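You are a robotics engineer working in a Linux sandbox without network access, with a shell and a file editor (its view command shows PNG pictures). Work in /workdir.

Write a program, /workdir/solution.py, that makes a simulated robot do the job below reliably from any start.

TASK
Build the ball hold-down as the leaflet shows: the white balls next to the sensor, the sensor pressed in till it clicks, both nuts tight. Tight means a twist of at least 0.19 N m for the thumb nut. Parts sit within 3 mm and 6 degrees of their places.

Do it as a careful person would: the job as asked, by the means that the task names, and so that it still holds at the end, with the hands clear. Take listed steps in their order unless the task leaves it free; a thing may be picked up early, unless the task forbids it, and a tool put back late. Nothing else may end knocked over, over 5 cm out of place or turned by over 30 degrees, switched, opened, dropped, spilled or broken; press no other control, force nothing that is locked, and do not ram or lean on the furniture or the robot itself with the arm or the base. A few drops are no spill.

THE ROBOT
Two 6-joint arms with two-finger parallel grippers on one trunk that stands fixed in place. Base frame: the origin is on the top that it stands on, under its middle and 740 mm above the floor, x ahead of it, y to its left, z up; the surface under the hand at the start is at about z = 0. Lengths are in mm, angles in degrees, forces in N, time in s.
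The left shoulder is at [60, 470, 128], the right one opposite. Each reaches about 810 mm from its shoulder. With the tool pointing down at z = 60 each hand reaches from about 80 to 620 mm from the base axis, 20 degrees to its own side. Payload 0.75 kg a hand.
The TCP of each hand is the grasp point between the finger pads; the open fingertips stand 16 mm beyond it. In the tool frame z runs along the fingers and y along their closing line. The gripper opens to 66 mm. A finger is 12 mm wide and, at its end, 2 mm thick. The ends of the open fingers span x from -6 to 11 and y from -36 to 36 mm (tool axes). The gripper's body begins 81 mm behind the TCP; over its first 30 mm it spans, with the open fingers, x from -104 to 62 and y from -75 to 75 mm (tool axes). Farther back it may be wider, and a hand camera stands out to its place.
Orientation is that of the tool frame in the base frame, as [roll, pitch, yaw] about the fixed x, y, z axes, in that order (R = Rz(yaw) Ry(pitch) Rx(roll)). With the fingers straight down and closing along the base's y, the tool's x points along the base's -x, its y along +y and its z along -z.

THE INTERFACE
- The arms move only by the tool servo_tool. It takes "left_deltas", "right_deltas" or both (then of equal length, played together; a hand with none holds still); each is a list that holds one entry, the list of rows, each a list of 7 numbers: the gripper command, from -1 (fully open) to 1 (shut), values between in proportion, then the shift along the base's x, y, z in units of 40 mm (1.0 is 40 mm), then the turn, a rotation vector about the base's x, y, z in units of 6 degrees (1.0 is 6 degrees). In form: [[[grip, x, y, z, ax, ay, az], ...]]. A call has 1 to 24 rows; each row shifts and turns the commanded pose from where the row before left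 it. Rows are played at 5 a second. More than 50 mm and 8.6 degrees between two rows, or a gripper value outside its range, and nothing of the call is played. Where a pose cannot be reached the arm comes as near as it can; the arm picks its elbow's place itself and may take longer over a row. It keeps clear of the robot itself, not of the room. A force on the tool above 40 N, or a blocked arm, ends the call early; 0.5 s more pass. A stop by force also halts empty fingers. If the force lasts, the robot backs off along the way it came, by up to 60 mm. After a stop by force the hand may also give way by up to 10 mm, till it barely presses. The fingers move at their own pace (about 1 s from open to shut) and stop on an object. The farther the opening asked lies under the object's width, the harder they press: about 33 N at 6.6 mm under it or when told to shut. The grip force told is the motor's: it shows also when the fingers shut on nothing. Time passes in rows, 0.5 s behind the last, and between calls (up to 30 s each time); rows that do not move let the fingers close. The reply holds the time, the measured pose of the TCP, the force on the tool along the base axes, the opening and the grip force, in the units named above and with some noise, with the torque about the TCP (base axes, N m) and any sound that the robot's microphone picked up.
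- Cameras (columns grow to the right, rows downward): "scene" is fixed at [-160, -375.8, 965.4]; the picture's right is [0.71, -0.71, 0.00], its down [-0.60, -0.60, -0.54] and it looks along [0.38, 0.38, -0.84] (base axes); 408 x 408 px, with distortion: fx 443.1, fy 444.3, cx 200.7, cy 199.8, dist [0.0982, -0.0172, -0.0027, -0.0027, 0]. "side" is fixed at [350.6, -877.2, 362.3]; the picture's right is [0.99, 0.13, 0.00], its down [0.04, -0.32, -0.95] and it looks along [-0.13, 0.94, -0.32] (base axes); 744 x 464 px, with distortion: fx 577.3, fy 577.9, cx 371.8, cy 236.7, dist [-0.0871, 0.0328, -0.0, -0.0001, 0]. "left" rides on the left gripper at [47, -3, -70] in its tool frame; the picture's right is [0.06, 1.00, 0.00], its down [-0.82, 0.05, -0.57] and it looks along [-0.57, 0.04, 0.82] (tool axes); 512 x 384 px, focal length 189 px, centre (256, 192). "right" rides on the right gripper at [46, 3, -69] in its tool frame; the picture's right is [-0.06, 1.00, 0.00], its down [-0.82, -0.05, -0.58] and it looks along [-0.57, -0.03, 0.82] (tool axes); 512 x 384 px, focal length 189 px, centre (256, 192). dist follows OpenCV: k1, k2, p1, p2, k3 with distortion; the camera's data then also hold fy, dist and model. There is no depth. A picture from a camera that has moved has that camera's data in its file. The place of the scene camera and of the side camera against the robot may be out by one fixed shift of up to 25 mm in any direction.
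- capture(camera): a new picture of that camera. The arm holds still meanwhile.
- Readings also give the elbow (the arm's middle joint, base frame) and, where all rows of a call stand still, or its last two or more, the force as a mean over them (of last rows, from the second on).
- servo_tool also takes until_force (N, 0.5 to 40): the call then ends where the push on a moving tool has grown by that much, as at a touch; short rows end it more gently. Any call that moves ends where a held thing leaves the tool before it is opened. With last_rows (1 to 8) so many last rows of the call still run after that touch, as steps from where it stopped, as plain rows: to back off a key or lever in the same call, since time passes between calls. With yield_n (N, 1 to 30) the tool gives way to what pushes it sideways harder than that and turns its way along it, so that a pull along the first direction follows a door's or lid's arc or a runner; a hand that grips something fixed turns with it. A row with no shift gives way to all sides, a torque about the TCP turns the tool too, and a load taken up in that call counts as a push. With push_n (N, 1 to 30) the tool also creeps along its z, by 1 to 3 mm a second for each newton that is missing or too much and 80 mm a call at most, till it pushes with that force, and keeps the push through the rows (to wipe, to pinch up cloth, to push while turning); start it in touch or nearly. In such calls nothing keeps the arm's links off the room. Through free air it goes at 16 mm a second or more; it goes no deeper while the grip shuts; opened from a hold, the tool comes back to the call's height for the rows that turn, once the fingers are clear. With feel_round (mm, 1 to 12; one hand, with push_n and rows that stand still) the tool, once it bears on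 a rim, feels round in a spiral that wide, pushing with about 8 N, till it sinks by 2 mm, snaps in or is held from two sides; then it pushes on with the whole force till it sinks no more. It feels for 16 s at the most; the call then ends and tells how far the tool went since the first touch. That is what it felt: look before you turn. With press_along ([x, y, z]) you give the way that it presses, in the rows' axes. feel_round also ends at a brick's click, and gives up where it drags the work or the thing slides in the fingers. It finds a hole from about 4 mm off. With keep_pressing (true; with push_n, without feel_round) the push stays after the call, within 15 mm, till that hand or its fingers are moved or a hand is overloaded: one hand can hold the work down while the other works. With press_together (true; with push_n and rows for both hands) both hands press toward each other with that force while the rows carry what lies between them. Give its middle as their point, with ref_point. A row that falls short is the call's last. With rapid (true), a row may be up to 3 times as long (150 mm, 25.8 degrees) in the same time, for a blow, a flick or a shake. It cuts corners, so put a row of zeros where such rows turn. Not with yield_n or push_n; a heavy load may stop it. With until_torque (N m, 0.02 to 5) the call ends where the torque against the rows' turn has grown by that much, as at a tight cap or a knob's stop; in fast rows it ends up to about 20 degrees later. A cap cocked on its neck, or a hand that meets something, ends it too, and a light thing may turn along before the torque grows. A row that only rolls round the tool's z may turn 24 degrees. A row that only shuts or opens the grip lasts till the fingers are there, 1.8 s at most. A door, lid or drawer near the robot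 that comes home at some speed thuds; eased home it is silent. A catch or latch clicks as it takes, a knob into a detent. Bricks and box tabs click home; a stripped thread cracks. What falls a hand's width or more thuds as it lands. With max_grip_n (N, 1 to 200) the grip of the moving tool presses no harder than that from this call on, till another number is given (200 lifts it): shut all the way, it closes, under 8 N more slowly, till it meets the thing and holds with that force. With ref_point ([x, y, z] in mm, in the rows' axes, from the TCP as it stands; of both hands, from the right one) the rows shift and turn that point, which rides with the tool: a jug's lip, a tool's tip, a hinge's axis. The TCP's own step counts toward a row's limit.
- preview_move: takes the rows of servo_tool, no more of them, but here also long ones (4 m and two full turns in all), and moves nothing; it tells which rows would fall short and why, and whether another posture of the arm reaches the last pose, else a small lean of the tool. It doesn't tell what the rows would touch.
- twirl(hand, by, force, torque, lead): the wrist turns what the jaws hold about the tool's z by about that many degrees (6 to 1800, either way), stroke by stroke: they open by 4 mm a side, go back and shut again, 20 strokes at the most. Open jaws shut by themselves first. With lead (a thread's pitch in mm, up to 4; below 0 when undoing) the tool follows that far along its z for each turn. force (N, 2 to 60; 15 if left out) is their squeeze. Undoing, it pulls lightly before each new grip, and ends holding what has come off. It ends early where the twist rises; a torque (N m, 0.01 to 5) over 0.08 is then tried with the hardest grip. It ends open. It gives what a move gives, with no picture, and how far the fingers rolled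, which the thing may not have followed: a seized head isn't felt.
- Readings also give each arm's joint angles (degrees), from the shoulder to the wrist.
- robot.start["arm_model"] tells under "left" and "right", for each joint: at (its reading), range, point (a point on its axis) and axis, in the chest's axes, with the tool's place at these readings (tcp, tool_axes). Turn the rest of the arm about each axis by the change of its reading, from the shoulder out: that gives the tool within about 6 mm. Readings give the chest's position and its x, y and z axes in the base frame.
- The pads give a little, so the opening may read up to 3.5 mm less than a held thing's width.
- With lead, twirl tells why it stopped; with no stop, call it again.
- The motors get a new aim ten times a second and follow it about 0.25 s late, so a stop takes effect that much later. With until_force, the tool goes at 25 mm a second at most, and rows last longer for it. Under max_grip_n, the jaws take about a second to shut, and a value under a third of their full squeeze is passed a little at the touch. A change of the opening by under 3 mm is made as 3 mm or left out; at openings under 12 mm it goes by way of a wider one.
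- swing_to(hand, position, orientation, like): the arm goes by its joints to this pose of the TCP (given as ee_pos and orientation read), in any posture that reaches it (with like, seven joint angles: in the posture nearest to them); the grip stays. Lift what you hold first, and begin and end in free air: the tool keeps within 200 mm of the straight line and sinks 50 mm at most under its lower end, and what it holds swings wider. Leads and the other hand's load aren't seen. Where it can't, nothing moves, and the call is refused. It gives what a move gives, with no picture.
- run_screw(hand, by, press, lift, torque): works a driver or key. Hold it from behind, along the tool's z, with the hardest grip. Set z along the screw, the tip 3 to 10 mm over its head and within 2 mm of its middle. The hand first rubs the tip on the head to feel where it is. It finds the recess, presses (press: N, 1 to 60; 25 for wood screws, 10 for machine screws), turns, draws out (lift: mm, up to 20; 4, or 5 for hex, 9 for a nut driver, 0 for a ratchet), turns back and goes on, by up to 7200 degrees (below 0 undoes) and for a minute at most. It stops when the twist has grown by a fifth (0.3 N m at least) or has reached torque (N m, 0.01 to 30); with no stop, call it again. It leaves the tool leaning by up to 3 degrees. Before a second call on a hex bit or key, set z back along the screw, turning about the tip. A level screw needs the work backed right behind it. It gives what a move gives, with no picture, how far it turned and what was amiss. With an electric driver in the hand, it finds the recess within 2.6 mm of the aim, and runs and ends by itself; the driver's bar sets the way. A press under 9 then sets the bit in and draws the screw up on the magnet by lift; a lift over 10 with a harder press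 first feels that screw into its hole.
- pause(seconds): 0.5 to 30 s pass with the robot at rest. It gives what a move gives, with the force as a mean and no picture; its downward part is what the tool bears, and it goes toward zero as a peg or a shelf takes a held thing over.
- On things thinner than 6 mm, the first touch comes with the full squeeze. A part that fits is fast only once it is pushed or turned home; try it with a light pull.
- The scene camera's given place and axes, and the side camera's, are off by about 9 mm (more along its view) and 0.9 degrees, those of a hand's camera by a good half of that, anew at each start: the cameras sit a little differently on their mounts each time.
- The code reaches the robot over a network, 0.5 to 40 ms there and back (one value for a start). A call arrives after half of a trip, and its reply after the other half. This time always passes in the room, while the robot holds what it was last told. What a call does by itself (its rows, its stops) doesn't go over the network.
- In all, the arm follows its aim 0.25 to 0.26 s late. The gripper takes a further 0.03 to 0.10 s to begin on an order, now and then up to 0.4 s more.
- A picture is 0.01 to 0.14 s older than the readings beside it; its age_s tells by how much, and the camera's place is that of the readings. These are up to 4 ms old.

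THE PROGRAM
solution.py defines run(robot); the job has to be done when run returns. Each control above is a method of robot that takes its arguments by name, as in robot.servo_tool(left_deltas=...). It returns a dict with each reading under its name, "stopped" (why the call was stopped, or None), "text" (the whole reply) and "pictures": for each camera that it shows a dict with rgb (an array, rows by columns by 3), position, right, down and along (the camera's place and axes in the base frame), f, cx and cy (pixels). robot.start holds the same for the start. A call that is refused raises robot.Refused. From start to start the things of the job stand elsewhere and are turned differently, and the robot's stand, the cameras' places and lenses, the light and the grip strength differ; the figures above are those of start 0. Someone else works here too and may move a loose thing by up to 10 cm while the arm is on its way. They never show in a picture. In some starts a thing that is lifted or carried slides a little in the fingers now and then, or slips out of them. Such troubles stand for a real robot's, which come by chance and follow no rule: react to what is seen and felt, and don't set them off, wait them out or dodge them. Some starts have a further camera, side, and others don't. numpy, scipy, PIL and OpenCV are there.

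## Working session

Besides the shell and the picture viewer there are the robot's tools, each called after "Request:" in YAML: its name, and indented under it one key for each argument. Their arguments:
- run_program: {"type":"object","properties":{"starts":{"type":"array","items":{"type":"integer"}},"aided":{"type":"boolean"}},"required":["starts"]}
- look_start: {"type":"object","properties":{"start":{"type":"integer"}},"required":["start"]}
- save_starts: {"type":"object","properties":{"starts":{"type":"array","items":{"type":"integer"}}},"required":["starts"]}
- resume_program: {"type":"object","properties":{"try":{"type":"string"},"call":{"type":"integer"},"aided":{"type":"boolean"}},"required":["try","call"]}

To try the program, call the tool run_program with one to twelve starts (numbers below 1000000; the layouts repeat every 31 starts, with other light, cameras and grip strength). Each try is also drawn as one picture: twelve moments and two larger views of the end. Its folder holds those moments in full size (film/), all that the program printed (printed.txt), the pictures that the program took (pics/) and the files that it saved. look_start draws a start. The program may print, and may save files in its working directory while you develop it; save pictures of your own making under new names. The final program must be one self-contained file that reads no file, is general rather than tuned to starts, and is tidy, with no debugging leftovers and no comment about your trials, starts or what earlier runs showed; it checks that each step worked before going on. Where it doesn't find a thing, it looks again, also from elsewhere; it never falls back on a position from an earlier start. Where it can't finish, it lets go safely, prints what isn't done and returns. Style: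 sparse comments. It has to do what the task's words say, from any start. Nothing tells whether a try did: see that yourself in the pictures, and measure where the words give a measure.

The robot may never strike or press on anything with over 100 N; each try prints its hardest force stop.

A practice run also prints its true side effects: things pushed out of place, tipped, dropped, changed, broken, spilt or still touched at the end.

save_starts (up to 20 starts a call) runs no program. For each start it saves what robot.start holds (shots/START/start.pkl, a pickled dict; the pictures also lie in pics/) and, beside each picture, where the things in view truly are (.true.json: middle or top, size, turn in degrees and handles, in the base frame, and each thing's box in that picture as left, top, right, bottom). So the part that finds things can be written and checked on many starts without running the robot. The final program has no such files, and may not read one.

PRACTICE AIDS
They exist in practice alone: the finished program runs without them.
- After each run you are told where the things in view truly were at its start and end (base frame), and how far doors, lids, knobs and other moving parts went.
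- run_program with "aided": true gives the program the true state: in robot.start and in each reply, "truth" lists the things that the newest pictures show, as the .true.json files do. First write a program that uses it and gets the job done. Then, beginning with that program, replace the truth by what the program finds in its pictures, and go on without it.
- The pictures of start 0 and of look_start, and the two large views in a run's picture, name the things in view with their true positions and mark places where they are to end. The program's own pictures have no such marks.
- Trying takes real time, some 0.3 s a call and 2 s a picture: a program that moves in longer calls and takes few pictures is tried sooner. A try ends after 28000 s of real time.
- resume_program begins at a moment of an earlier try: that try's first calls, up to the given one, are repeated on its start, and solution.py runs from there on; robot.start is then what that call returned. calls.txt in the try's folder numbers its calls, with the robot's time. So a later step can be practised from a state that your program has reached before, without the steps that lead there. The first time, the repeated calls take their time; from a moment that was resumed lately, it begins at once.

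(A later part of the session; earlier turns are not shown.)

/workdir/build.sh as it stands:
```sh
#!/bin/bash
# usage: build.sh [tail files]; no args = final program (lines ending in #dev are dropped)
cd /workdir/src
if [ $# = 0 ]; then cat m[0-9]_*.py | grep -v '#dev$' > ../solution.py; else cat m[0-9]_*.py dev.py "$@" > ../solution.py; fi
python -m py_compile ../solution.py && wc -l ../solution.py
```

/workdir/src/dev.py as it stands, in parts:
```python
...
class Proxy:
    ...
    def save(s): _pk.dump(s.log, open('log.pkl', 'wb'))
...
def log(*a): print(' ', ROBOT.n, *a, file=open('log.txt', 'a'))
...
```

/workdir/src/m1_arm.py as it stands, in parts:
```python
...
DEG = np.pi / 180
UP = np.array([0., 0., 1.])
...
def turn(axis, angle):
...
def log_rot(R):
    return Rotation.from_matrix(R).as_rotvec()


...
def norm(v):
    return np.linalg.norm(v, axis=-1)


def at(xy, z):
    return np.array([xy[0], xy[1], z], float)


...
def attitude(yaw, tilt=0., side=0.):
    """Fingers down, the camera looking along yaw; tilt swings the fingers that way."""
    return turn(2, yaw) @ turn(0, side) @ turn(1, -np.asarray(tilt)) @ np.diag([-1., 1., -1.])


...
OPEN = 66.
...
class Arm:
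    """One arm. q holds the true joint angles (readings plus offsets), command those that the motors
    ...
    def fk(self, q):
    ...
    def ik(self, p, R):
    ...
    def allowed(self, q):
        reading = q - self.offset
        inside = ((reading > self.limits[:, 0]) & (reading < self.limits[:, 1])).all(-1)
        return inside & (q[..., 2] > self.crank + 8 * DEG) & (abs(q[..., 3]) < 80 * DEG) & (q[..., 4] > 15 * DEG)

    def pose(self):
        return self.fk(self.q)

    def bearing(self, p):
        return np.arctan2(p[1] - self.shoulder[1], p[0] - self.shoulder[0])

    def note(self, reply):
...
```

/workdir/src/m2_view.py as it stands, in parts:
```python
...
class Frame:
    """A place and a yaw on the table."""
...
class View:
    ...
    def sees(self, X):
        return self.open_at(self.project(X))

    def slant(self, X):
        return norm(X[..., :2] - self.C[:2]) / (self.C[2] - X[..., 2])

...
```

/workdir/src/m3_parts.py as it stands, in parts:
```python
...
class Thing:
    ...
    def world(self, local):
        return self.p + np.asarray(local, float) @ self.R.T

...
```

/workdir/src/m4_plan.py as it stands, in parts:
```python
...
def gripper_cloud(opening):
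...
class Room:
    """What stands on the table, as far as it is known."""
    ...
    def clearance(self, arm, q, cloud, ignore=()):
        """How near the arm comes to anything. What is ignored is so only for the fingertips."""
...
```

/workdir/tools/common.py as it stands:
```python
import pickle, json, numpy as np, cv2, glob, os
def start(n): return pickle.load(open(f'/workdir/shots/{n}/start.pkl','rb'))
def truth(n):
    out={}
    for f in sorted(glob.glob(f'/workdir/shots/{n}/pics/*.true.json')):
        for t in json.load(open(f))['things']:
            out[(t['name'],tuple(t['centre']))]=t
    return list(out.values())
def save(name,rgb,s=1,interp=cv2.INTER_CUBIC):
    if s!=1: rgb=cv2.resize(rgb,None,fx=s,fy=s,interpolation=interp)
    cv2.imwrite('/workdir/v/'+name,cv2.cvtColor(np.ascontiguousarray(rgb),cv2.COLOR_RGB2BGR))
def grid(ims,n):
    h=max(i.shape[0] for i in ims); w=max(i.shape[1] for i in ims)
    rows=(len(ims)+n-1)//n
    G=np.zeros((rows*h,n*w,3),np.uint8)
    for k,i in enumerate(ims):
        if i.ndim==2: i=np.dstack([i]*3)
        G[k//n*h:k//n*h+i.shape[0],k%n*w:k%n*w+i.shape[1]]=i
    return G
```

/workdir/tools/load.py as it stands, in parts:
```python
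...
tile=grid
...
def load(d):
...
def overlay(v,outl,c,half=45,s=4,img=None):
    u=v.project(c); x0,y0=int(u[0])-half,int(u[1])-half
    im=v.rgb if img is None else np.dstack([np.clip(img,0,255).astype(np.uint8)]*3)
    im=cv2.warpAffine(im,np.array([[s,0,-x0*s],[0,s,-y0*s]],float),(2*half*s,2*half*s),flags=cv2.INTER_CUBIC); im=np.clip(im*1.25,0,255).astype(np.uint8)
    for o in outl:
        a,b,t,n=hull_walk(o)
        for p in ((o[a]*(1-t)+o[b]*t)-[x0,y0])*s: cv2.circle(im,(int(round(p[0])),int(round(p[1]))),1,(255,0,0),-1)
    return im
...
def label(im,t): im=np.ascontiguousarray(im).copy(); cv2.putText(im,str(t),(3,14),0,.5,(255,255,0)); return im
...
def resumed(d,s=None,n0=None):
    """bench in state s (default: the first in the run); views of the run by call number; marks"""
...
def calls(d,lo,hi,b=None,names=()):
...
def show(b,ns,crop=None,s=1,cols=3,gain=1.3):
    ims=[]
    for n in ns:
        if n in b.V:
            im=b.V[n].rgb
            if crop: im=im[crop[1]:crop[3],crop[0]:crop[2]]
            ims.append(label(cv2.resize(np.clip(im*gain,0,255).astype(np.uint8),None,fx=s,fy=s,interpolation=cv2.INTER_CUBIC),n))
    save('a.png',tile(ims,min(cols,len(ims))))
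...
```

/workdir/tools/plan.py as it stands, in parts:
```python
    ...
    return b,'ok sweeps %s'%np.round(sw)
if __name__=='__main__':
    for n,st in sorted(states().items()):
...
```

```bash
cd /workdir/tools; cat > a.py <<'E'
from load import *
d='038_start56'; b=resumed(d)
def cups(n):
    nm,k,rep=b.replies[n]; return [(t['centre'],t['tilt']) for t in rep.get('truth') or [] if 'cup' in t['name'] and t['centre'][2]>26]
for lo,hi in ((122,134),(143,155)):
  for n in range(lo,hi):
    calls(d,n,n,b); print('         ',cups(n))
show(b,[126,127,128,133,147,148,149,154,157,159],crop=(110,100,400,384),s=1.4,cols=4)
E
python a.py
```

```text
122 l 3 tips [239.3 507.6  11.5] tilt 12 F [0.0, 0.5, 1.1] w 52.5  
          []
123 l 1 tips [238.7 507.5  11.3] tilt 12 F [-0.2, -0.6, 0.8] w 38.6  
          []
124 l 5 tips [235.8 507.7  63.1] tilt 12 F [1.1, 0.2, -1.3] w 38.6  
      tag=fetched kind=cup arm=left place=[-54.  27.   5.]
          [([237.0, 506.0, 63.0], 0)]
125 l 24 tips [331.1 134.8  76.1] tilt 12 F [-1.5, 2.7, 0.0] w 38.6  
          [([328.0, 132.0, 76.0], 1)]
126 l 1 tips [331.3 134.4  75.7] tilt 12 F [-1.5, 2.4, -0.3] w 38.6  
          [([328.0, 131.0, 75.0], 1)]
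127 l 3 tips [329.7 136.2  50.7] tilt 12 F [0.6, -0.2, 0.6] w 38.6  
          [([327.0, 133.0, 51.0], 1)]
128 capture left
      tag=hand x=[-0.39 -0.23  0.54  0.   -0.    0.  ] support=0.77
          [([327.0, 133.0, 51.0], 1)]
129 l 4 tips [329.  135.3  43.7] tilt 4 F [1.9, -2.6, -0.2] w 38.6  
          [([326.0, 132.0, 44.0], 7)]
130 l 18 tips [330.5 136.6  26.9] tilt 12 F [-3.0, 3.4, 8.1] w 38.6  
          [([327.0, 133.0, 28.0], 8)]
131 l 1 tips [330.9 136.3  27. ] tilt 12 F [0.3, -0.7, 0.0] w 46.5  
          [([327.0, 133.0, 28.0], 7)]
132 l 5 tips [330.6 135.7  78. ] tilt 12 F [-0.6, 0.7, -2.0] w 46.9  
          [([327.0, 133.0, 28.0], 7)]
133 capture left
      tag=sits kind=cup off=[0.46 0.78 4.07] support=0.92 exposure=1.0
      tag=trouble text=the cup is not seen in its place
          [([327.0, 133.0, 28.0], 7)]
143 l 3 tips [ 84.3 -31.1  12.9] tilt 22 F [0.1, 0.6, 0.1] w 52.8  
          [([327.0, 133.0, 28.0], 7)]
144 l 2 tips [ 83.9 -32.5  13.8] tilt 22 F [-0.8, 4.1, 0.5] w 52.8  
          [([327.0, 133.0, 28.0], 7)]
145 l 1 tips [ 82.8 -33.3  13.6] tilt 22 F [-0.1, 4.8, -0.1] w 38.6  
          [([327.0, 133.0, 28.0], 7)]
146 l 4 tips [ 83.7 -33.7  62.8] tilt 22 F [0.4, -0.9, -1.0] w 38.6  
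      tag=fetched kind=cup arm=left place=[ 54. -27.   5.]
          [([85.0, -35.0, 60.0], 0), ([327.0, 133.0, 28.0], 7)]
147 l 19 tips [217.3 178.9  78.7] tilt 22 F [-0.3, -0.3, 1.2] w 38.6  
          [([214.0, 175.0, 76.0], 0), ([327.0, 133.0, 28.0], 7)]
148 l 3 tips [217.2 178.2  54.2] tilt 22 F [-0.1, 0.0, 1.1] w 38.6  
          [([214.0, 174.0, 51.0], 0), ([327.0, 133.0, 28.0], 7)]
149 capture left
      tag=hand x=[-0.69 -0.2   0.39  0.   -0.   -0.  ] support=0.84
          [([214.0, 174.0, 51.0], 0), ([327.0, 133.0, 28.0], 7)]
150 l 4 tips [216.8 178.2  45.3] tilt 14 F [0.8, -2.0, 0.2] w 38.6  
          [([213.0, 174.0, 43.0], 8), ([327.0, 133.0, 28.0], 7)]
151 l 17 tips [218.6 181.6  31.8] tilt 23 F [-0.4, 5.7, 19.2] w 38.3  
          [([214.0, 176.0, 32.0], 22), ([327.0, 133.0, 29.0], 6)]
152 l 1 tips [218.8 181.6  31.7] tilt 23 F [-0.6, -1.7, -0.5] w 46.5  
          [([214.0, 176.0, 32.0], 20), ([327.0, 133.0, 29.0], 6)]
153 l 5 tips [217.6 181.5  81.7] tilt 22 F [0.5, 0.6, -1.7] w 46.5  
          [([214.0, 176.0, 32.0], 20), ([327.0, 133.0, 29.0], 6)]
154 capture left
      tag=sits kind=cup off=[2.35 2.71 5.17] support=0.72 exposure=1.0
      tag=trouble text=the cup is not seen in its place
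          [([214.0, 176.0, 32.0], 20), ([327.0, 133.0, 29.0], 6)]
```

View /workdir/v/a.png

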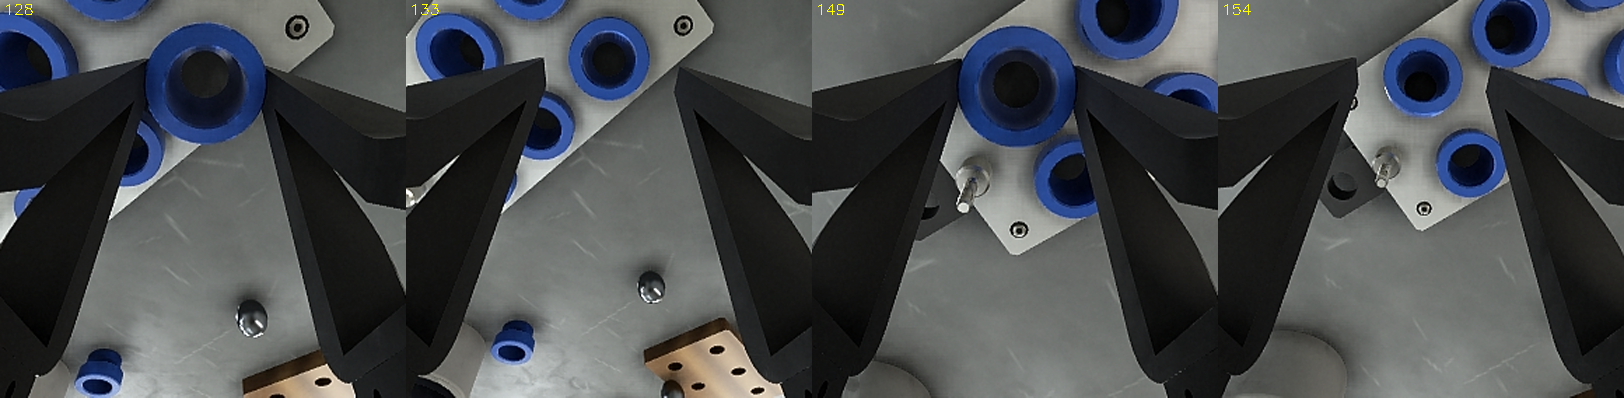

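```bash
cd /workdir; for s in 52 58 60 62; do echo "== $s"; grep -E "TROUBLE|refit|relay|down nut" runs/038_start$s/log.txt | cut -c1-240 | awk 'NR<=11'; done; cd tools; cat > slips.py <<'E'
from load import *
import sys
for d in sum((runs(p) for p in sys.argv[1].split(',')),[]):
    L=pickle.load(open(f'/workdir/runs/{d}/log.pkl','rb')); n=0; last=None; T=[]
    for nm,k,rep in L:
        if nm=='mark':
            if k['tag']=='fetched': last=k
            continue
        if nm=='start': continue
        n+=1; T.append(rep.get('truth'))
        if nm=='servo_tool' and rep['stopped'] and 'left the tool' in rep['stopped']:
            h='left' if 'left_deltas' in k else 'right'; p=np.array(rep[h+'_ee_pos'])
            near=sorted([t for t in rep.get('truth') or [] if ('cup' in t['name'] or 'nut' in t['name']) and not(24<t['centre'][2]<26)],key=lambda t:norm(t['centre'][:2]-p[:2]))[:2]
            print(d,n,last and (last['kind'],n-last['n']),rep['stopped'][:18],'of',len(k[h+'_deltas'][0]),p,[(t['name'][-3:],t['centre'],t['tilt']) for t in near])
E
python slips.py 035,036,037,038
```

```text
== 52
  236 relay sensor right [ 387.5 -405.9   13. ] [ 470. -420.   28.] False
  308 down nut [-0.2 -0.2  3.3] [-1.1  0.2 -4.2] [-1.3 -0.3 -9.3]
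  319 TROUBLE the right arm was stopped on its way right [369.2 -74.5 132.4] 0.0 stopped in row 5 (right hand): the held thing left the tool; the commanded pose is now the measured one
  335 refit 0.6666666666666666 [ 0.3 -0.4  3.5] 2.4272161286404224 [383 50 75 y25 t179] [266 -96 58 y92 t0]
  335 TROUBLE the nut hangs by its edge right [384.1  49.3  89.2] 24.8 None
  367 down nut [-1.4 -0.5  4.5] [-0.4  0.1 -3. ] [-1.4  0.6 -4. ] [-1.9  1.  -4.2]
  369 refit 0.7323943661971831 [ 0.1 -0.1  1. ] 7.860438710407174 [384 50 78 y32 t169] [266 -96 58 y92 t0]
  372 down nut [-0.3  0.4  3. ] [ 1.2 -0.7 -4.7] [  1.8  -0.  -10.4]
  375 TROUBLE the nut is not seen in its place left [386.2  47.9  97.4] 37.6 None
  640 TROUBLE the nut does not come down to its seat left [404.7  32.3  64. ] 35.6 None
  964 TROUBLE the nut does not come down to its seat left [426.5  10.2  62.8] 35.6 None
== 58
  153 TROUBLE the cup does not go in left [320.6 -10.7  51.7] 38.7 None
  276 relay sensor right [ 310.1 -352.2   13. ] [ 110. -150.   28.] False
  345 down nut [0.3 0.  4.5] [ 1.6  0.3 -2.1] [ 0.8  0.1 -2. ] [-1.   0.5 -8.2]
  348 relay nut right [ 430.7 -102.3    7. ] [110. 180.   7.] False
  368 TROUBLE the left arm was stopped on its way left [304.4 141.7 117.4] 0.0 stopped in row 8 (left hand): the held thing left the tool; the commanded pose is now the measured one
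  426 TROUBLE no nut is in sight right [ 560.5 -475.8  172.4] 65.5 None
  483 TROUBLE no nut is in sight left [234.9 468.9 176.6] 66.0 None
  536 TROUBLE no nut is in sight right [ 557.1 -475.2  171.9] 65.5 None
== 60
  236 relay sensor right [ 343.4 -363.3   13. ] [ 290. -420.   13.] True
  247 relay sensor right [ 290. -420.   13.] [ 350. -420.   28.] False
  284 TROUBLE the left arm was stopped on its way left [370.3 182.5 121.8] 0.0 stopped in row 4 (left hand): the held thing left the tool; the commanded pose is now the measured one
  327 down nut [-1.3 -0.5  4.9] [ 0.3 -0.4 -5.2] [  0.1  -0.2 -11.8]
  339 TROUBLE the nut hangs by its edge right [257.2 114.1  89.7] 24.7 None
  341 TROUBLE there is no free spot for the nut right [257.  113.6 101.1] 24.7 None
  343 TROUBLE there is no free spot for the nut right [256.9 113.1 101.7] 24.7 None
  345 TROUBLE there is no free spot for the nut right [257.  114.  105.3] 24.7 None
  347 TROUBLE there is no free spot for the nut right [257.1 114.4 106.8] 24.7 None
  349 TROUBLE there is no free spot for the nut right [257.5 113.2 103.6] 24.7 None
  351 TROUBLE there is no free spot for the nut right [257.5 113.1 102.5] 24.7 None
== 62
  235 relay sensor right [ 372.6 -372.1   13. ] [ 290. -420.   28.] False
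  275 TROUBLE the left arm was stopped on its way left [395.7 320.3 118.5] 0.0 stopped in row 5 (left hand): the held thing left the tool; the commanded pose is now the measured one
  312 down nut [ 0.1 -0.4  3.4] [-0.5  0.6 -3.3] [-0.7  0.4 -8.3]
  315 relay nut right [ 397.2 -174.1    7. ] [170.  30.   7.] False
  346 down nut [-0.1 -0.1  5. ] [-0.2  0.1 -3.3] [-0.2 -0.1 -7.8] [ -0.3  -0.1 -10.7]
036_start4 108 ('cup', 1) stopped in row 13  of 18 [333.7  96.9 146.8] [('cup', [374.0, 172.0, 11.0], 0), ('cup', [405.0, -31.0, 11.0], 0)]
036_start15 116 ('cup', 1) stopped in row 11  of 18 [263.1  89.2 118.2] [('cup', [257.0, 144.0, 11.0], 0), ('cup', [20.0, 282.0, 11.0], 0)]
037_start39 117 ('cup', 1) stopped in row 7 ( of 9 [212.5  66.9  91.6] [('cup', [143.0, 66.0, 11.0], 0), ('nut', [375.0, -55.0, 7.0], 0)]
037_start51 331 ('nut', 16) stopped in row 4 ( of 4 [450.3 -62.5  68. ] [('nut', [412.0, -90.0, 7.0], 180), ('nut', [298.0, -87.0, 58.0], 0)]
038_start52 319 ('nut', 1) stopped in row 5 ( of 11 [368.7 -75.  131.8] [('nut', [266.0, -96.0, 58.0], 0), ('nut', [398.0, -178.0, 7.0], 180)]
038_start57 130 ('cup', 1) stopped in row 12  of 24 [282.5 201.  106.8] [('cup', [332.0, 260.0, 11.0], 180), ('nut', [408.0, -192.0, 7.0], 0)]
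038_start58 368 ('nut', 1) stopped in row 8 ( of 10 [303.3 138.8 118.4] [('nut', [218.0, 72.0, 13.0], 89), ('nut', [295.0, -44.0, 58.0], 0)]
038_start60 284 ('cover', 1) stopped in row 4 ( of 11 [374.2 185.5 119. ] [('nut', [394.0, -208.0, 7.0], 0), ('nut', [433.0, -334.0, 7.0], 0)]
038_start62 275 ('cover', 1) stopped in row 5 ( of 14 [395.4 314.4 120. ] [('nut', [397.0, -177.0, 7.0], 0), ('nut', [401.0, -284.0, 7.0], 0)]
```

```bash
cd /workdir/tools; cat > a.py <<'E'
from load import *
ims=[]; D=[]
for d,lo,name in (('037_start51',331,'nut'),('038_start52',319,'nut'),('038_start57',130,'cup'),('038_start58',368,'nut')):
    b=resumed(d); k=0
    for n,v in b.V.items():
        if n>lo and v.width>60:
            for t in v.truth:
                c=np.array(t['centre'],float)
                if name in t['name'] and t['tilt']>60 and c[2]<20 and v.sees(c) and v.slant(c)<1.4:
                    D.append((d,n,t))
                    if k<9:
                        h=int(34*v.f/norm(c-v.C)); k+=1
                        ims.append(label(cv2.resize(overlay(v,[],c,h,4),(200,200)),'%s/%d %.0f s%.1f'%(d[-2:],n,norm(c-v.C),v.slant(c))))
    ims+=[np.zeros((200,200,3),np.uint8)]*(-len(ims)%9)
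save('a.png',tile(ims,9)); print(len(D), [t for d,n,t in D if d=='038_start58'][:6])
E
python a.py
```

```text
58 [{'name': 'thumb nut', 'centre': [235.0, 45.0, 13.0], 'size': [26.0, 26.0, 14.0], 'yaw': -59.0, 'tilt': 90, 'foot_top_z': [-2.0, 29.0]}, {'name': 'thumb nut', 'centre': [235.0, 45.0, 13.0], 'size': [26.0, 26.0, 14.0], 'yaw': -59.0, 'tilt': 90, 'foot_top_z': [-2.0, 29.0]}, {'name': 'thumb nut', 'centre': [235.0, 45.0, 13.0], 'size': [26.0, 26.0, 14.0], 'yaw': -59.0, 'tilt': 90, 'foot_top_z': [-2.0, 29.0]}, {'name': 'thumb nut', 'centre': [235.0, 45.0, 13.0], 'size': [26.0, 26.0, 14.0], 'yaw': -59.0, 'tilt': 90, 'foot_top_z': [-2.0, 29.0]}, {'name': 'thumb nut', 'centre': [235.0, 45.0, 13.0], 'size': [26.0, 26.0, 14.0], 'yaw': -59.0, 'tilt': 90, 'foot_top_z': [-2.0, 29.0]}, {'name': 'thumb nut', 'centre': [235.0, 45.0, 13.0], 'size': [26.0, 26.0, 14.0], 'yaw': -59.0, 'tilt': 90, 'foot_top_z': [-2.0, 29.0]}]
```

View /workdir/v/a.png

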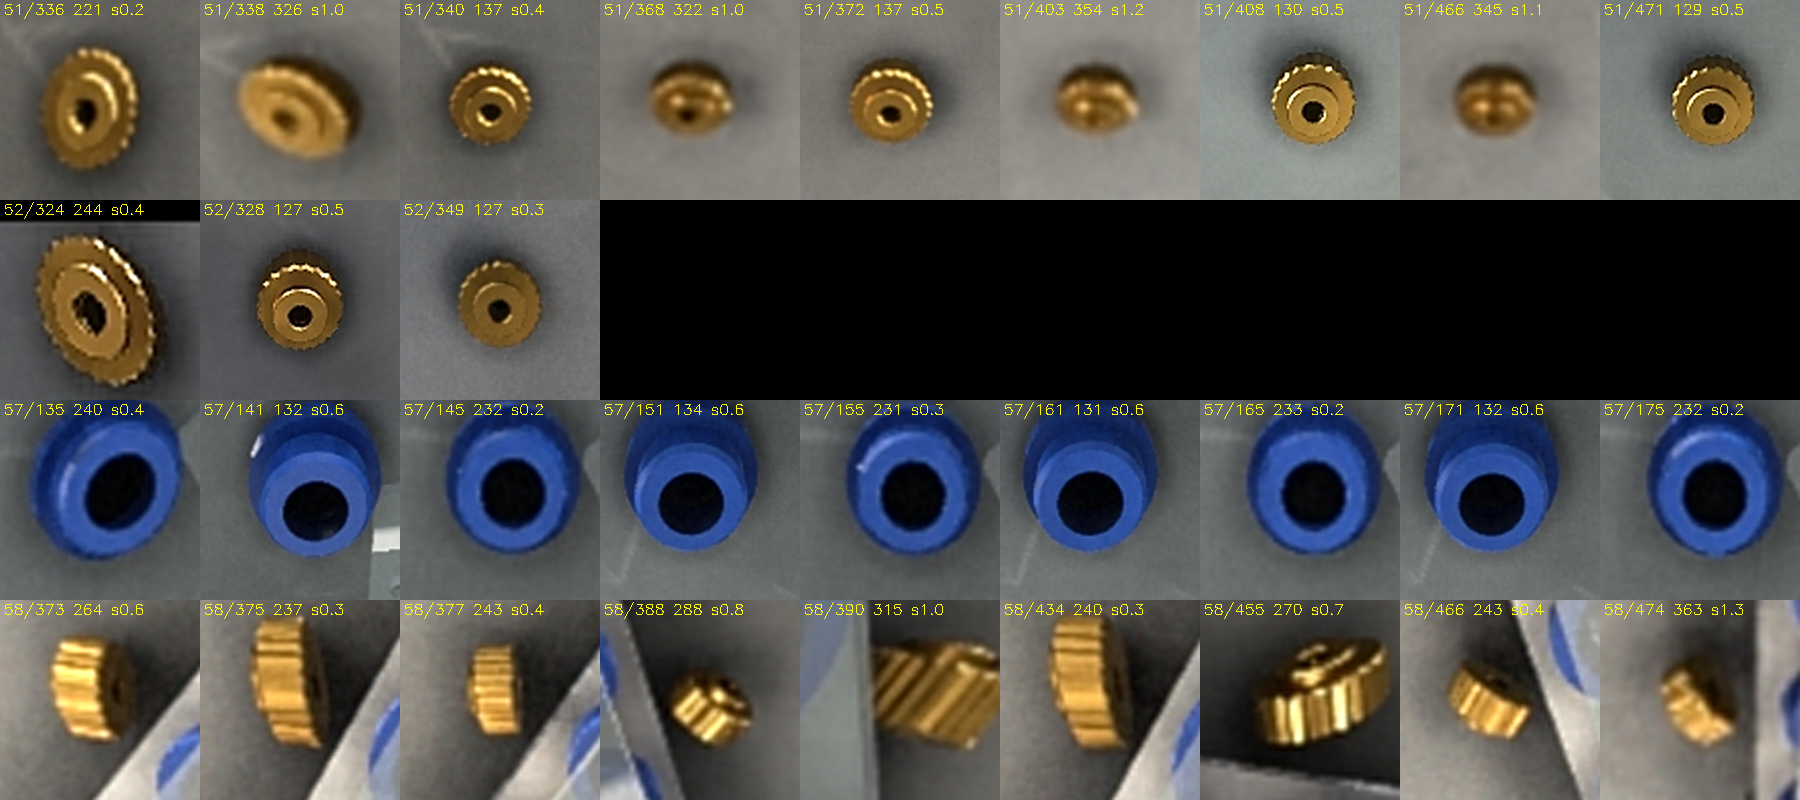

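```bash
cd /workdir/tools; cat > a.py <<'E'
from load import *
import re,collections
rows=[]
for d in runs('036')+runs('037')+runs('038'):
    L=pickle.load(open(f'/workdir/runs/{d}/log.pkl','rb')); n=0; R={}; H=[]
    for nm,k,rep in L:
        if nm=='mark':
            if k['tag']=='hand': H.append(k)
        elif nm!='start': n+=1; R[n]=(nm,k,rep)
    for l in open(f'/workdir/runs/{d}/log.txt'):
        m=re.match(r'\s*(\d+) in \[(.*)\]',l)
        if m:
            n=int(m[1]); v=np.array(m[2].split(),float); nm,k,rep=R[n]; h='left' if 'left_deltas' in k else 'right'; p=np.array(rep[h+'_ee_pos'])
            hd=[x for x in H if x['n']<n][-1]['held']; tilt=-np.arctan2(hd['R'][0,2],-hd['R'][2,2])/DEG
            cup=lambda rep:min([t for t in rep['truth'] if 'cup' in t['name']],key=lambda t:norm(t['centre']-p))
            c=cup(rep); c2=cup(R[n+2][2])
            rows.append((d,n,tilt,*v,c['centre'][2],c['tilt'],c2['centre'][2],c2['tilt'],rep[h+'_wrist_force'][2]))
A=np.array([r[2:] for r in rows]); print(len(A))
for lo,hi in ((-40,-17),(-17,-5),(-5,5),(5,15),(15,40)):
    s=(A[:,0]>lo)&(A[:,0]<=hi); print(lo,hi,s.sum(),'in z',np.percentile(A[s,3],[0,10,50,90,100]),'not seated at end of push',(A[s,4]>26).sum())
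for r in rows:
    if r[6]>26 or r[5]>-9.5: print(r[0],r[1],np.round(r[2:],1))
E
python a.py; cat ../src/x6.py | head -30
```

```text
208
-40 -17 18 in z [-12.4  -11.98  -8.25  -2.87  -2.7 ] not seated at end of push 11
-17 -5 20 in z [-12.6  -12.42 -11.35 -10.09  -8.4 ] not seated at end of push 9
-5 5 142 in z [-13.8  -12.69 -11.5   -9.7    2.8 ] not seated at end of push 67
5 15 17 in z [-12.8  -12.34 -11.8  -10.68  -9.9 ] not seated at end of push 5
15 40 11 in z [-13.4 -12.9 -12.1   2.    2.4] not seated at end of push 5
036_start1 76 [ -0.1   0.2   0.4 -10.3  27.    1.   25.    0.   10. ]
036_start1 91 [-0.   0.1  0.3 -9.2 28.   0.  25.   0.   9.8]
036_start1 105 [ -0.1   1.5  -0.2 -10.1  28.    1.   25.    0.   10.7]
036_start1 121 [  0.2  -0.1   0.  -10.2  28.    1.   25.    0.    7.9]
036_start1 137 [-12.2  -0.   -0.3 -11.1  27.    2.   25.    0.    7.2]
036_start2 60 [  0.2  -0.1  -0.3 -10.7  27.    2.   25.    0.   10.7]
036_start2 105 [ -0.1   0.3  -0.3 -11.4  27.    2.   25.    0.   10.8]
036_start2 120 [  9.9   0.1  -0.2 -11.1  27.    1.   25.    0.    9.4]
036_start3 93 [ -0.    0.3  -0.1 -11.   27.    2.   25.    0.    8.8]
036_start3 107 [-0.1  0.  -2.5 -1.6 37.   2.  55.   4.  18.2]
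036_start3 112 [-2.   0.3 -2.  -2.  36.   3.  54.   8.  18.9]
036_start3 118 [-5.2  0.2  0.3 -8.4 29.   1.  25.   0.  13.9]
036_start3 139 [ 0.  -0.2  0.  -9.5 27.   1.  25.   0.   9.8]
036_start4 126 [ -0.3   1.8   0.4 -11.3  27.    1.   25.    0.    6.4]
036_start5 138 [-21.9  -0.1  -1.7  -2.7  36.   10.   53.    1.   11.7]
036_start5 143 [-30.7  -0.3  -1.2  -3.   36.   13.   52.    1.   14.9]
036_start5 147 [-33.4  -0.6  -1.5  -2.9  36.   12.   53.    1.   14.1]
036_start5 151 [-32.3   0.8   0.1  -4.4  34.   12.   88.   12.   10.5]
036_start6 64 [ -0.5  -0.1   0.5 -10.6  28.    1.   25.    0.    7.5]
036_start6 80 [ -0.1   0.2   0.5 -10.6  27.    1.   25.    0.   10. ]
036_start7 103 [ -0.3   0.1  -0.4 -10.3  28.    0.   25.    0.   11.6]
036_start7 133 [ 19.8   0.3  -0.  -10.4  28.    1.   25.    0.    6.9]
036_start7 148 [-21.9  -0.1  -0.3 -11.5  27.    1.   25.    0.    6.4]
036_start15 61 [  0.1  -0.9   0.6 -11.1  27.    0.   27.    6.    6.4]
036_start15 106 [ -0.3   0.1  -0.4 -10.2  27.    1.   25.    0.   12. ]
036_start15 151 [ 9.8 -0.2 -0.7 -9.9 28.   1.  25.   0.   7.9]
037_start39 60 [ -0.2  -0.3  -0.2 -11.   27.    1.   25.    0.    6.2]
037_start39 77 [ -0.   -0.3   0.7 -10.6  28.    1.   25.    0.    6.2]
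037_start39 136 [  0.    1.3   0.1 -12.   27.    1.   25.    0.    9.5]
037_start39 151 [-12.    0.1  -0.  -11.3  27.    2.   25.    0.    6.9]
037_start40 61 [  0.1   0.4   0.4 -11.5  27.    2.   25.    0.   11.3]
037_start40 76 [  0.2  -0.2  -0.  -11.8  27.    1.   25.    0.    8.5]
037_start40 98 [ -0.2   0.3  -0.6 -11.1  27.    1.   25.    0.    7.4]
037_start40 129 [-0.1  0.5 -0.1 -9.2 28.   1.  25.   0.  10.7]
037_start41 104 [ -0.   -0.2  -0.2 -11.1  27.    2.   25.    0.    7.5]
037_start41 120 [  9.9   0.6   0.  -12.2  27.    0.   25.    0.    4.5]
037_start41 152 [-12.    0.3  -0.8 -10.6  27.    0.   25.    0.    9.6]
037_start42 59 [  0.1  -0.   -0.3 -11.5  27.    2.   25.    0.    8.5]
037_start42 73 [ -0.   -0.6  -0.2 -11.5  27.    2.   25.    0.    8.1]
037_start42 117 [-0.1 -0.6 -0.2 -9.7 27.   0.  25.   0.   7.7]
037_start42 132 [-22.2  -1.    0.9  -2.8  34.   36.   53.   36.   17.6]
037_start42 136 [-22.2  -1.2   1.1  -3.1  35.   39.   54.   39.   18.3]
037_start42 140 [-22.2  -1.    0.9  -3.2  35.   39.   54.   40.   16.5]
037_start42 144 [-22.2  -1.3   1.1  -2.9  35.   40.   85.   40.   17.2]
037_start43 141 [  0.1  -0.6   0.8 -10.8  28.    2.   25.    0.    6.3]
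037_start44 62 [ -0.1  -0.7  -0.6 -10.9  27.    3.   25.    0.    6.9]
037_start44 77 [  0.3   0.   -0.1 -12.   27.    1.   25.    0.    8.7]
037_start44 91 [ -0.2  -0.    0.5 -10.5  27.    1.   25.    0.   10.3]
037_start44 105 [  0.1   1.2   0.5 -11.1  27.    1.   25.    0.   12.9]
037_start44 120 [ -0.1   0.9   0.2 -10.9  27.    1.   25.    0.   10.9]
037_start45 90 [  0.    0.3  -0.2 -10.7  27.    1.   25.    0.   11.6]
037_start47 75 [ -0.3   0.3  -0.3 -11.5  27.    2.   25.    0.    8.5]
037_start48 79 [ -0.1   0.1  -0.  -10.6  27.    1.   25.    0.    8.2]
037_start48 94 [-0.2  0.5 -0.2 -9.9 28.   1.  25.   0.   9.2]
037_start48 110 [-0.2 -0.3 -0.5 -8.3 30.   2.  25.   0.  10.4]
037_start48 129 [ -0.3   0.5   0.  -10.7  27.    1.   25.    0.    9.9]
037_start49 109 [ -0.1  -0.1  -0.1 -10.7  27.    2.   25.    0.    5.9]
037_start49 140 [  0.2   0.1  -0.5 -10.   27.    1.   25.    0.   10.4]
037_start49 172 [  0.1  -0.3   0.4 -10.1  27.    1.   25.    0.    8.3]
037_start49 186 [29.8  2.8 -5.1  2.4 37.   1.  49.   1.  11.4]
037_start49 190 [26.3  2.  -5.2  2.  37.   1.  52.   4.  12. ]
037_start49 195 [ 23.7   0.6  -0.1 -10.2  27.    0.   25.    0.    5.5]
037_start51 60 [  9.9  -0.    1.4 -10.5  28.    2.   25.    0.   12.3]
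037_start51 96 [ 0.   0.3 -0.  -9.9 28.   1.  25.   0.  11.1]
037_start51 110 [  9.9   0.5   0.3 -10.8  28.    1.   25.    0.    7.1]
037_start51 129 [19.8  0.3  0.1 -9.5 29.   2.  25.   0.   5.7]
038_start52 59 [ 0.2  0.1  0.3 -8.4 29.   2.  25.   0.  11. ]
038_start53 59 [ -0.   -0.3   0.6 -10.2  28.    1.   25.    0.    5.8]
038_start54 59 [ -0.1  -0.1  -0.2 -10.1  28.    1.   25.    0.    7.4]
038_start54 134 [ 0.1  0.5  0.5 -9.7 27.   1.  25.   0.  12.1]
038_start56 60 [  0.   -0.3  -0.  -10.3  28.    1.   25.    0.    9.7]
038_start56 74 [  0.   -0.1  -0.1 -10.8  27.    1.   25.    0.   12.9]
038_start56 88 [-0.1 -0.2 -0.  -5.2 35.  11.  55.  13.  17.3]
038_start56 94 [ -1.8  -0.3   0.7 -10.   27.    3.   25.    0.    8.1]
038_start56 130 [-11.8   0.5   1.1 -10.2  28.    8.   28.    7.    8.1]
038_start56 151 [-22.    1.2   2.6  -8.3  32.   22.   32.   20.   19.2]
038_start58 60 [  0.   -0.    0.3 -10.5  28.    1.   25.    0.    7.6]
038_start58 76 [ -0.2   0.9  -0.  -10.5  27.    0.   25.    0.    7.8]
038_start58 91 [ -0.   -0.1  -0.1 -10.5  28.    1.   25.    0.    9.8]
038_start58 105 [ -0.2   0.2   0.2 -10.6  27.    1.   25.    0.    8. ]
038_start58 119 [-0.2  1.1 -0.2 -9.2 29.   1.  25.   0.  14.4]
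038_start58 134 [ 0.   0.2 -0.2 -2.3 36.   1.  51.   1.  15.4]
038_start58 143 [-0.9  1.5 -3.5 -1.8 37.   1.  53.   2.  15.2]
038_start58 148 [-2.   0.4 -2.7 -1.6 37.   1.  54.   4.  14.7]
038_start58 153 [-3.5  0.2 -2.4 -1.3 37.   1.  86.   1.  15.5]
038_start58 176 [  0.1   0.4   0.6 -10.7  27.    0.   25.    0.    9.8]
038_start59 102 [ 0.1  0.8 -4.2  2.8 36.   5.  48.   4.  21.3]
038_start59 136 [-12.1   0.3  -0.4 -11.2  27.    1.   25.    0.    7.3]
038_start60 105 [-12.2   0.5  -0.3 -10.6  28.    0.   25.    0.    8.1]
038_start60 119 [-11.7   0.7  -0.7  -9.1  29.    1.   25.    0.   10.8]
038_start60 138 [-21.6   0.2  -0.5  -8.2  30.    1.   25.    0.   10. ]
038_start61 121 [ -0.1   0.   -0.5 -10.1  28.    1.   25.    0.   14.6]
038_start61 136 [-11.9   0.1   0.4 -11.3  27.    0.   25.    0.    8.7]
038_start62 104 [ -0.3   0.8  -0.4 -10.5  27.    1.   25.    0.   10.9]
038_start73 59 [  0.    0.4   0.2 -10.8  27.    2.   25.    0.    8.4]
038_start73 73 [ 0.1  0.4  0.2 -9.9 28.   3.  25.   0.   9.2]
038_start73 88 [  0.1  -0.4   0.3 -10.8  27.    1.   25.    0.    8. ]
FIRST_STEP = 6
def yaws():
    T = ROBOT.truth or []
    c = [t['yaw'] for t in T if 'carrier' in t['name']]
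    n = min([t for t in T if 'nut' in t['name']], key=lambda t: norm(np.array(t['centre']) - BUSY[0].pose()[0]))
    return '%d/%s z%d' % (n['yaw'], c and int(c[0]), n['centre'][2])
BUSY = [None]
def screw_down(self, place):
    global NUT_SEAT
    NUT_SEAT = np.array([0., 0., 13.])
    nut = Thing("nut", self.room.carrier.world(place), np.eye(3))
    sweeps = {arm: self.sweep(arm, at(nut.p, PLATE_TOP + SEATED_NUT)) for arm in self.arms}
    arm = BUSY[0] = max(self.arms, key=lambda arm: np.ptp(sweeps[arm]) - norm(nut.p - arm.shoulder) / 300)
    first, last = sweeps[arm]
    arm.opening = NUT_OPENING
    self.travel(arm, self.above(arm, nut.p + 24 * UP, first))
    carrier = self.room.follow_carrier(arm.capture())
    nut.p = carrier.world(place) if carrier else nut.p
    def st(tag): 
        p, R = arm.pose(); log(tag, 'q6 %.1f T %.2f w %.1f' % (arm.q[5] / DEG, arm.twist, arm.width), (nut.p - p) @ R, arm.force, yaws(), 'STOP' if arm.reply['stopped'] else '')
    def steps(n, d=4):
        for i in range(n): arm.roll(arm.meant[5] + d * DEG, holding=True); st(' step')
    seated = False
    for k in range(10):
        nut = self.grasp_nut(arm, nut); st('grasp z %.1f' % nut.p[2])
        while arm.meant[5] < last - DEG and not seated:
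            free = arm.roll(min(last, arm.meant[5] + (152 if nut.p[2] > 53.6 else 50) * DEG), 8., holding=True, until_torque=.07); st(' run')
            if not free or arm.twist > .12:
                steps(3); seated = arm.twist > .11
        arm.grip(NUT_OPENING)
```

```bash
cd /workdir/tools; cat > a.py <<'E'
from load import *
for d,ns in (('038_start58',(134,143,148,153)),('036_start3',(107,112,118)),('038_start59',(102,)),('038_start56',(88,130,151)),('036_start5',(138,143))):
    b=resumed(d)
    for n in ns:
        nm,k,rep=b.replies[n]; h='left' if 'left_deltas' in k else 'right'; a=b.arms[h=='right']; p=np.array(rep[h+'_ee_pos'])
        f=[m for m in b.marks if m['tag']=='fetched' and m['n']<n][-1]
        hd=[m for m in b.marks if m['tag']=='hand' and m['n']<n][-1]
        c=[t for t in rep['truth'] if 'carrier' in t['name']][0]; fr=Frame(at(np.array(c['centre'])-19.5*turn(2,c['yaw']*DEG)[:,0],26),c['yaw']*DEG); hole=fr.world(at(f['place'],0))
        a.note(rep); R=a.pose()[1]; high=np.cross(R[:,1],UP); high*=np.sign(high@(hole-a.shoulder)); B=np.array([high,np.cross(UP,high),UP])
        out=[]
        for j in range(hd['n'],n+1):
            nm,k,rep=b.replies[j]; t=min([t for t in rep['truth'] if 'cup' in t['name']],key=lambda t:norm(t['centre']-p)); out.append('%s t%d'%((B@(t['centre']-hole-11*UP)).round(1),t['tilt']))
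        print(d,n,h,'high.x %.1f'%(high@R[:,0]),'bend %.0f'%((a.q[2]-a.crank)/DEG),*out,'F',(B@rep[h+'_wrist_force']).round())
E
python a.py
```

```text
038_start58 134 left high.x -1.0 bend 46 [ 1.9 -0.6 14. ] t0 [-0.9 -0.8  6. ] t7 [ 1.9 -0.6  7. ] t7 [ 1.1  0.  -1. ] t1 F [-2. -6. 15.]
038_start58 143 left high.x -1.0 bend 46 [ 1.3 -1.4 14. ] t1 [-0.3 -0.1  7. ] t6 [ 1.3 -1.4  7. ] t7 [1.8 0.8 8. ] t7 [ 2.7 -1.2  8. ] t7 [ 2.7 -1.2  8. ] t7 [2.3 3.  0. ] t1 F [ 0. -2. 15.]
038_start58 148 left high.x -1.0 bend 45 [ 2.4  1.6 16. ] t2 [ 1.3 -1.4  5. ] t7 [1.1 0.  5. ] t7 [3.1 2.3 0. ] t1 F [-0. -1. 15.]
038_start58 153 left high.x -1.0 bend 44 [ 3.9  0.3 17. ] t4 [ 2. -2.  6.] t8 [2.5 0.2 6. ] t8 [2.4 1.6 0. ] t1 F [-0. -3. 16.]
036_start3 107 left high.x -1.0 bend 81 [-1.1 -0.5 15. ] t0 [-0.3  0.1  7. ] t6 [1.2 1.4 0. ] t2 F [-2. -7. 18.]
036_start3 112 left high.x -1.0 bend 80 [-0.2  1.6 18. ] t4 [ 0.2 -2.   5. ] t6 [0.5 0.8 6. ] t6 [ 1.2  1.4 -1. ] t3 F [-2. -8. 19.]
036_start3 118 left high.x -1.0 bend 80 [ 0.6  2.2 17. ] t8 [-0.2  1.6  6. ] t6 [-0.4 -1.3  6. ] t6 [0.5 0.8 6. ] t6 [-0.3  0.1 -8. ] t1 F [-1. -1. 14.]
038_start59 102 left high.x -1.0 bend 71 [ 1.2  0.1 15. ] t1 [ 3.3 -0.6  2. ] t8 [ 4.9  1.8 -1. ] t5 F [-4. -5. 21.]
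038_start56 88 left high.x -1.0 bend 95 [ 1.8 -0.2 13. ] t0 [ 0.8 -0.4  8. ] t6 [ 0.8 -0.4 -2. ] t11 F [-6.  4. 17.]
038_start56 130 left high.x -1.0 bend 83 [-0.2 -0.  14. ] t1 [ 1.2 -0.2  7. ] t7 [-0.2 -0.  -9. ] t8 F [-1. -4.  8.]
038_start56 151 left high.x -0.9 bend 99 [ 1.   0.7 14. ] t0 [ 1.5 -0.1  6. ] t8 [-0.7 -0.3 -5. ] t22 F [-5. -3. 19.]
036_start5 138 left high.x 0.9 bend 57 [-3.6  0.7 15. ] t1 [5.  0.7 6. ] t17 [1.8 0.6 8. ] t17 [ 2.7  0.9 -1. ] t10 F [-4. -4. 12.]
036_start5 143 left high.x 0.8 bend 59 [ 1.5  1.5 16. ] t1 [ 3.1 -0.1  8. ] t20 [2.8 0.9 7. ] t20 [ 2.8  0.9 -1. ] t13 F [-7. -7. 15.]
```

```bash
cd /workdir; cat > src/x1.py <<'E'
def _run(robot):
    rng = np.random.default_rng(1); out = []
    arms = [Arm(robot, 'left'), Arm(robot, 'right')]
    for i in range(420):
        arm = arms[i % 2]; p0, R0 = arm.fk(arm.command)
        trunk = i >= 340
        z = rng.choice([12, 25, 60, 110, 170])
        if trunk:
            a = rng.uniform(-70, 110) * DEG * arm.side; c = np.zeros(3); r0 = 270; step = 10
        else:
            a = rng.uniform(-95, 25) * DEG * arm.side; c = arm.shoulder * [1, 1, 0]; r0 = 290; step = 10
        u = turn(2, a)[:, 0]; p = c + r0 * u + z * UP
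        R = attitude(arm.bearing(p) + rng.uniform(-160, 160) * DEG, rng.uniform(-38, 48) * DEG)
        if not arm.allowed(arm.ik(p, R)): continue
        rows = [[-1, *((p - p0) / 40), *(log_rot(R @ R0.T) / (6 * DEG))]] + [[-1, *(-step * u / 40), 0, 0, 0]] * 23
        try: r = robot.preview_move(**{arm.name + '_deltas': [[list(map(float, x)) for x in rows]]})
        except robot.Refused as e: print('refused', str(e)[:200]); continue
        out.append((arm.name, trunk, p, R, -step * u, r['text']))
        if i < 3: print(r['text'][:900], [k for k in r])
    _pk.dump(out, open('prev.pkl', 'wb'))
E
./build.sh x1.py
```

```text
1931 ../solution.py
```

Request:
run_program:
  starts: [0]

```text
start 0: the program ran to its end; ended at 17 s after 383 calls; force stops 0; side effects: none; picture: runs/039_start0/film.png
truly, at the start (base frame, mm): ball carrier middle [332.0, 40.0, 31.0], turned -90.0 degrees; ball cup middle [237.0, 53.0, 11.0], turned -2.0 degrees; ball cup middle [425.0, 87.0, 11.0], turned -97.0 degrees; ball cup middle [131.0, 79.0, 11.0], turned -92.0 degrees; ball cup middle [95.0, 288.0, 11.0], turned -65.0 degrees; ball cup middle [395.0, 256.0, 11.0], turned 5.0 degrees; ball cup middle [189.0, 254.0, 11.0], turned -124.0 degrees; steel ball middle [266.0, -180.0, 25.0], turned -56.0 degrees; steel ball middle [140.0, -167.0, 13.0], turned -153.0 degrees; steel ball middle [300.0, -245.0, 22.0], turned -84.0 degrees; steel ball middle [178.0, -213.0, 13.0], turned 92.0 degrees; nylon ball middle [265.0, -134.0, 25.0], turned -29.0 degrees; nylon ball middle [251.0, -251.0, 22.0], turned -84.0 degrees; ball cover middle [373.0, 412.0, 14.0], turned -35.0 degrees; thumb nut middle [397.0, -177.0, 7.0], turned -144.0 degrees;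 thumb nut middle [401.0, -284.0, 7.0], turned 128.0 degrees
truly, at the end (base frame, mm): ball carrier middle [332.0, 40.0, 31.0], turned -90.0 degrees; ball cup middle [237.0, 53.0, 11.0], turned -2.0 degrees; ball cup middle [425.0, 87.0, 11.0], turned -97.0 degrees; ball cup middle [131.0, 79.0, 11.0], turned -92.0 degrees; ball cup middle [95.0, 288.0, 11.0], turned -65.0 degrees; ball cup middle [395.0, 256.0, 11.0], turned 5.0 degrees; ball cup middle [189.0, 254.0, 11.0], turned -124.0 degrees; steel ball middle [266.0, -180.0, 25.0], turned -56.0 degrees; steel ball middle [140.0, -167.0, 13.0], turned -153.0 degrees; steel ball middle [300.0, -245.0, 22.0], turned -84.0 degrees; steel ball middle [178.0, -213.0, 13.0], turned 92.0 degrees; nylon ball middle [265.0, -134.0, 25.0], turned -29.0 degrees; nylon ball middle [251.0, -251.0, 22.0], turned -84.0 degrees; ball cover middle [373.0, 412.0, 14.0], turned -35.0 degrees; thumb nut middle [397.0, -177.0, 7.0], turned -144.0 degrees; thumb nut middle [401.0, -284.0, 7.0], turned 128.0 degrees
left hand would fall short: row 15, 16, 17, 18, 19, 20, 21, 22, 23, 24 (row 15: the arm would meet the robot's body; short by 13.0 mm and 0.0 degrees; no clear posture reaches the last pose from here) ['stopped', 'text', 'left hand would fall short', 'pictures']
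right hand would fall short: row 13, 14, 15, 16, 17, 18, 19, 20, 21, 22, 23, 24 (row 13: the arm would meet the robot's body; short by 10.0 mm and 0.0 degrees; no clear posture reaches the last pose from here) ['stopped', 'text', 'right hand would fall short', 'pictures']
left hand would fall short: row 1, 2, 3, 4, 5, 6, 7, 8, 9, 10, 11, 12, 13, 14, 15, 16, 17, 18, 19, 20, 21, 22, 23, 24 (row 1: joint 6 at its end (1 is at the shoulder); short by 54.0 mm and 32.0 degrees; no clear posture reaches the last pose from here) ['stopped', 'text', 'left hand would fall short', 'pictures']
```

```bash
cd /workdir/tools; cat > pv.py <<'E'
from load import *
import re,collections
P=pickle.load(open('/workdir/runs/039_start0/prev.pkl','rb')); r=load('039_start0'); room=Room(); room.leaflet=Frame(np.array([2000.,0,0])); room.box_fronts={}
rows=[]; why=collections.Counter()
for name,trunk,p,R,step,text in P:
    a=r.arms[name]; m=re.search(r'\(row (\d+): ([^;]*);(?: short by ([\d.]+))?',text)
    k=int(m[1]) if m else 25; why[trunk,m and re.sub(r'\d','#',m[2]),k==1]+=1
    if k==1: continue
    ps=p+np.arange(24)[:,None]*step; q=a.ik(ps,np.broadcast_to(R,(24,3,3)))
    ok=a.allowed(q)&(room.clearance(a,q,gripper_cloud(OPEN),('table',))>1); mine=np.argmin(np.r_[ok,False])+1
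    rows.append(dict(a=name,trunk=trunk,k=k,why=m and m[2],mine=mine,q=q,ps=ps,R=R,short=m and float(m[3] or 0)))
if __name__=='__main__':
    print(why)
    for trunk in (0,1):
        D=np.array([x['mine']-x['k'] for x in rows if x['trunk']==trunk and x['why'] and 'body' in x['why']]); print(trunk,len(D),collections.Counter(D.tolist()).most_common())
    for x in sorted([x for x in rows if x['why'] and 'body' in x['why'] and x['mine']>x['k']],key=lambda x:x['k']-x['mine'])[:25]:
        a=r.arms[x['a']]; p=x['ps'][x['k']-1]; R=x['R']; d=p-a.shoulder*(1-x['trunk']); b=np.arctan2(d[1],d[0])
        print(x['a'][0],x['trunk'],x['mine']-x['k'],'r %.0f z %.0f'%(norm(d[:2]),p[2]),'base in tool',((a.shoulder*(1-x['trunk'])-p)@R).round(),(x['q'][x['k']-1]/DEG).round())
E
python pv.py
```

```text
Counter({(False, "the arm would meet the robot's body", False): 261, (False, None, False): 52, (True, "the arm would meet the robot's body", False): 37, (False, 'joint # at its end (# is at the shoulder)', True): 17, (True, 'joint # at its end (# is at the shoulder)', True): 12, (True, None, False): 3, (True, 'the arm would meet the other arm', True): 1})
0 261 [(-1, 39), (-2, 37), (-4, 25), (0, 25), (-3, 24), (1, 23), (-5, 19), (3, 15), (2, 14), (-7, 8), (5, 7), (-6, 6), (-11, 4), (-9, 4), (-8, 3), (-13, 3), (-20, 1), (-15, 1), (4, 1), (-14, 1), (-10, 1)]
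1 37 [(-1, 9), (-3, 6), (-5, 5), (-4, 4), (-2, 4), (-6, 2), (-7, 2), (-8, 2), (-13, 1), (-11, 1), (0, 1)]
r False 5 r 100 z 170 base in tool [82. 71. -6.] [  10.  -56.  148.   31.  106. -119.]
r False 5 r 100 z 170 base in tool [-92. -57.  -8.] [-60. -62. 149.  30. 105.  72.]
l False 5 r 100 z 170 base in tool [ 59. -91.   1.] [  6. -42. 147. -30. 108. 136.]
r False 5 r 100 z 170 base in tool [-94. -52. -13.] [  5. -63. 150.  32. 108.  69.]
r False 5 r 100 z 170 base in tool [-84.  69.  -6.] [ 92. -57. 148. -30. 105. -64.]
l False 5 r 100 z 170 base in tool [-76.  77.  -3.] [ 86. -53. 148. -30. 106. -58.]
r False 5 r 100 z 170 base in tool [ 54. -94.   5.] [ 56. -38. 146. -30. 108. 140.]
l False 4 r 90 z 170 base in tool [ 86. -50.   4.] [ 93. -64. 147. -26. 104. 102.]
l False 3 r 150 z 60 base in tool [ -91. -137.   -7.] [ 51.  -3. 142. -23.  80. 158.]
r False 3 r 80 z 170 base in tool [-32. -79.  30.] [-59. -47. 144.  21. 106.  43.]
r False 3 r 140 z 25 base in tool [154.  78. -18.] [ 32.   1. 142. -11.  71. -12.]
l False 3 r 140 z 60 base in tool [-117. -101.   14.] [-22.  -2. 140. -16.  82. 164.]
r False 3 r 80 z 170 base in tool [-58. -67.  17.] [-50. -56. 146.  23. 107.  56.]
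r False 3 r 80 z 170 base in tool [-38. -78.  26.] [  7. -48. 144.  22. 107.  44.]
r False 3 r 130 z 60 base in tool [137. -48.  20.] [-18.  -4. 140.   7.  82.   8.]
r False 3 r 140 z 60 base in tool [-105.  114.   11.] [ -29.   -0.  140.   19.   83. -163.]
l False 3 r 90 z 170 base in tool [79. 60. -0.] [-153.  -59.  148.   28.  108. -119.]
l False 3 r 80 z 170 base in tool [ 55. -69.  22.] [-24. -57. 145. -21. 104. 117.]
l False 3 r 80 z 170 base in tool [-41. -77.  24.] [-112.  -49.  145.   22.  107.   45.]
l False 3 r 80 z 170 base in tool [ 77. -46.  13.] [ 80. -66. 146. -23. 105. 101.]
l False 3 r 80 z 170 base in tool [-58. -67.  17.] [-84. -57. 146.  23. 106.  58.]
r False 3 r 140 z 60 base in tool [113. 107.  -5.] [ 21.  -9. 143. -16.  78. -20.]
r False 3 r 140 z 60 base in tool [129.  86.  10.] [ 67.  -5. 140. -12.  80. -15.]
l False 2 r 70 z 170 base in tool [-33.  68.  32.] [-30. -54. 144. -18. 106. -49.]
r False 2 r 70 z 170 base in tool [ 49. -60.  26.] [113. -60. 145. -19. 106. 118.]
```

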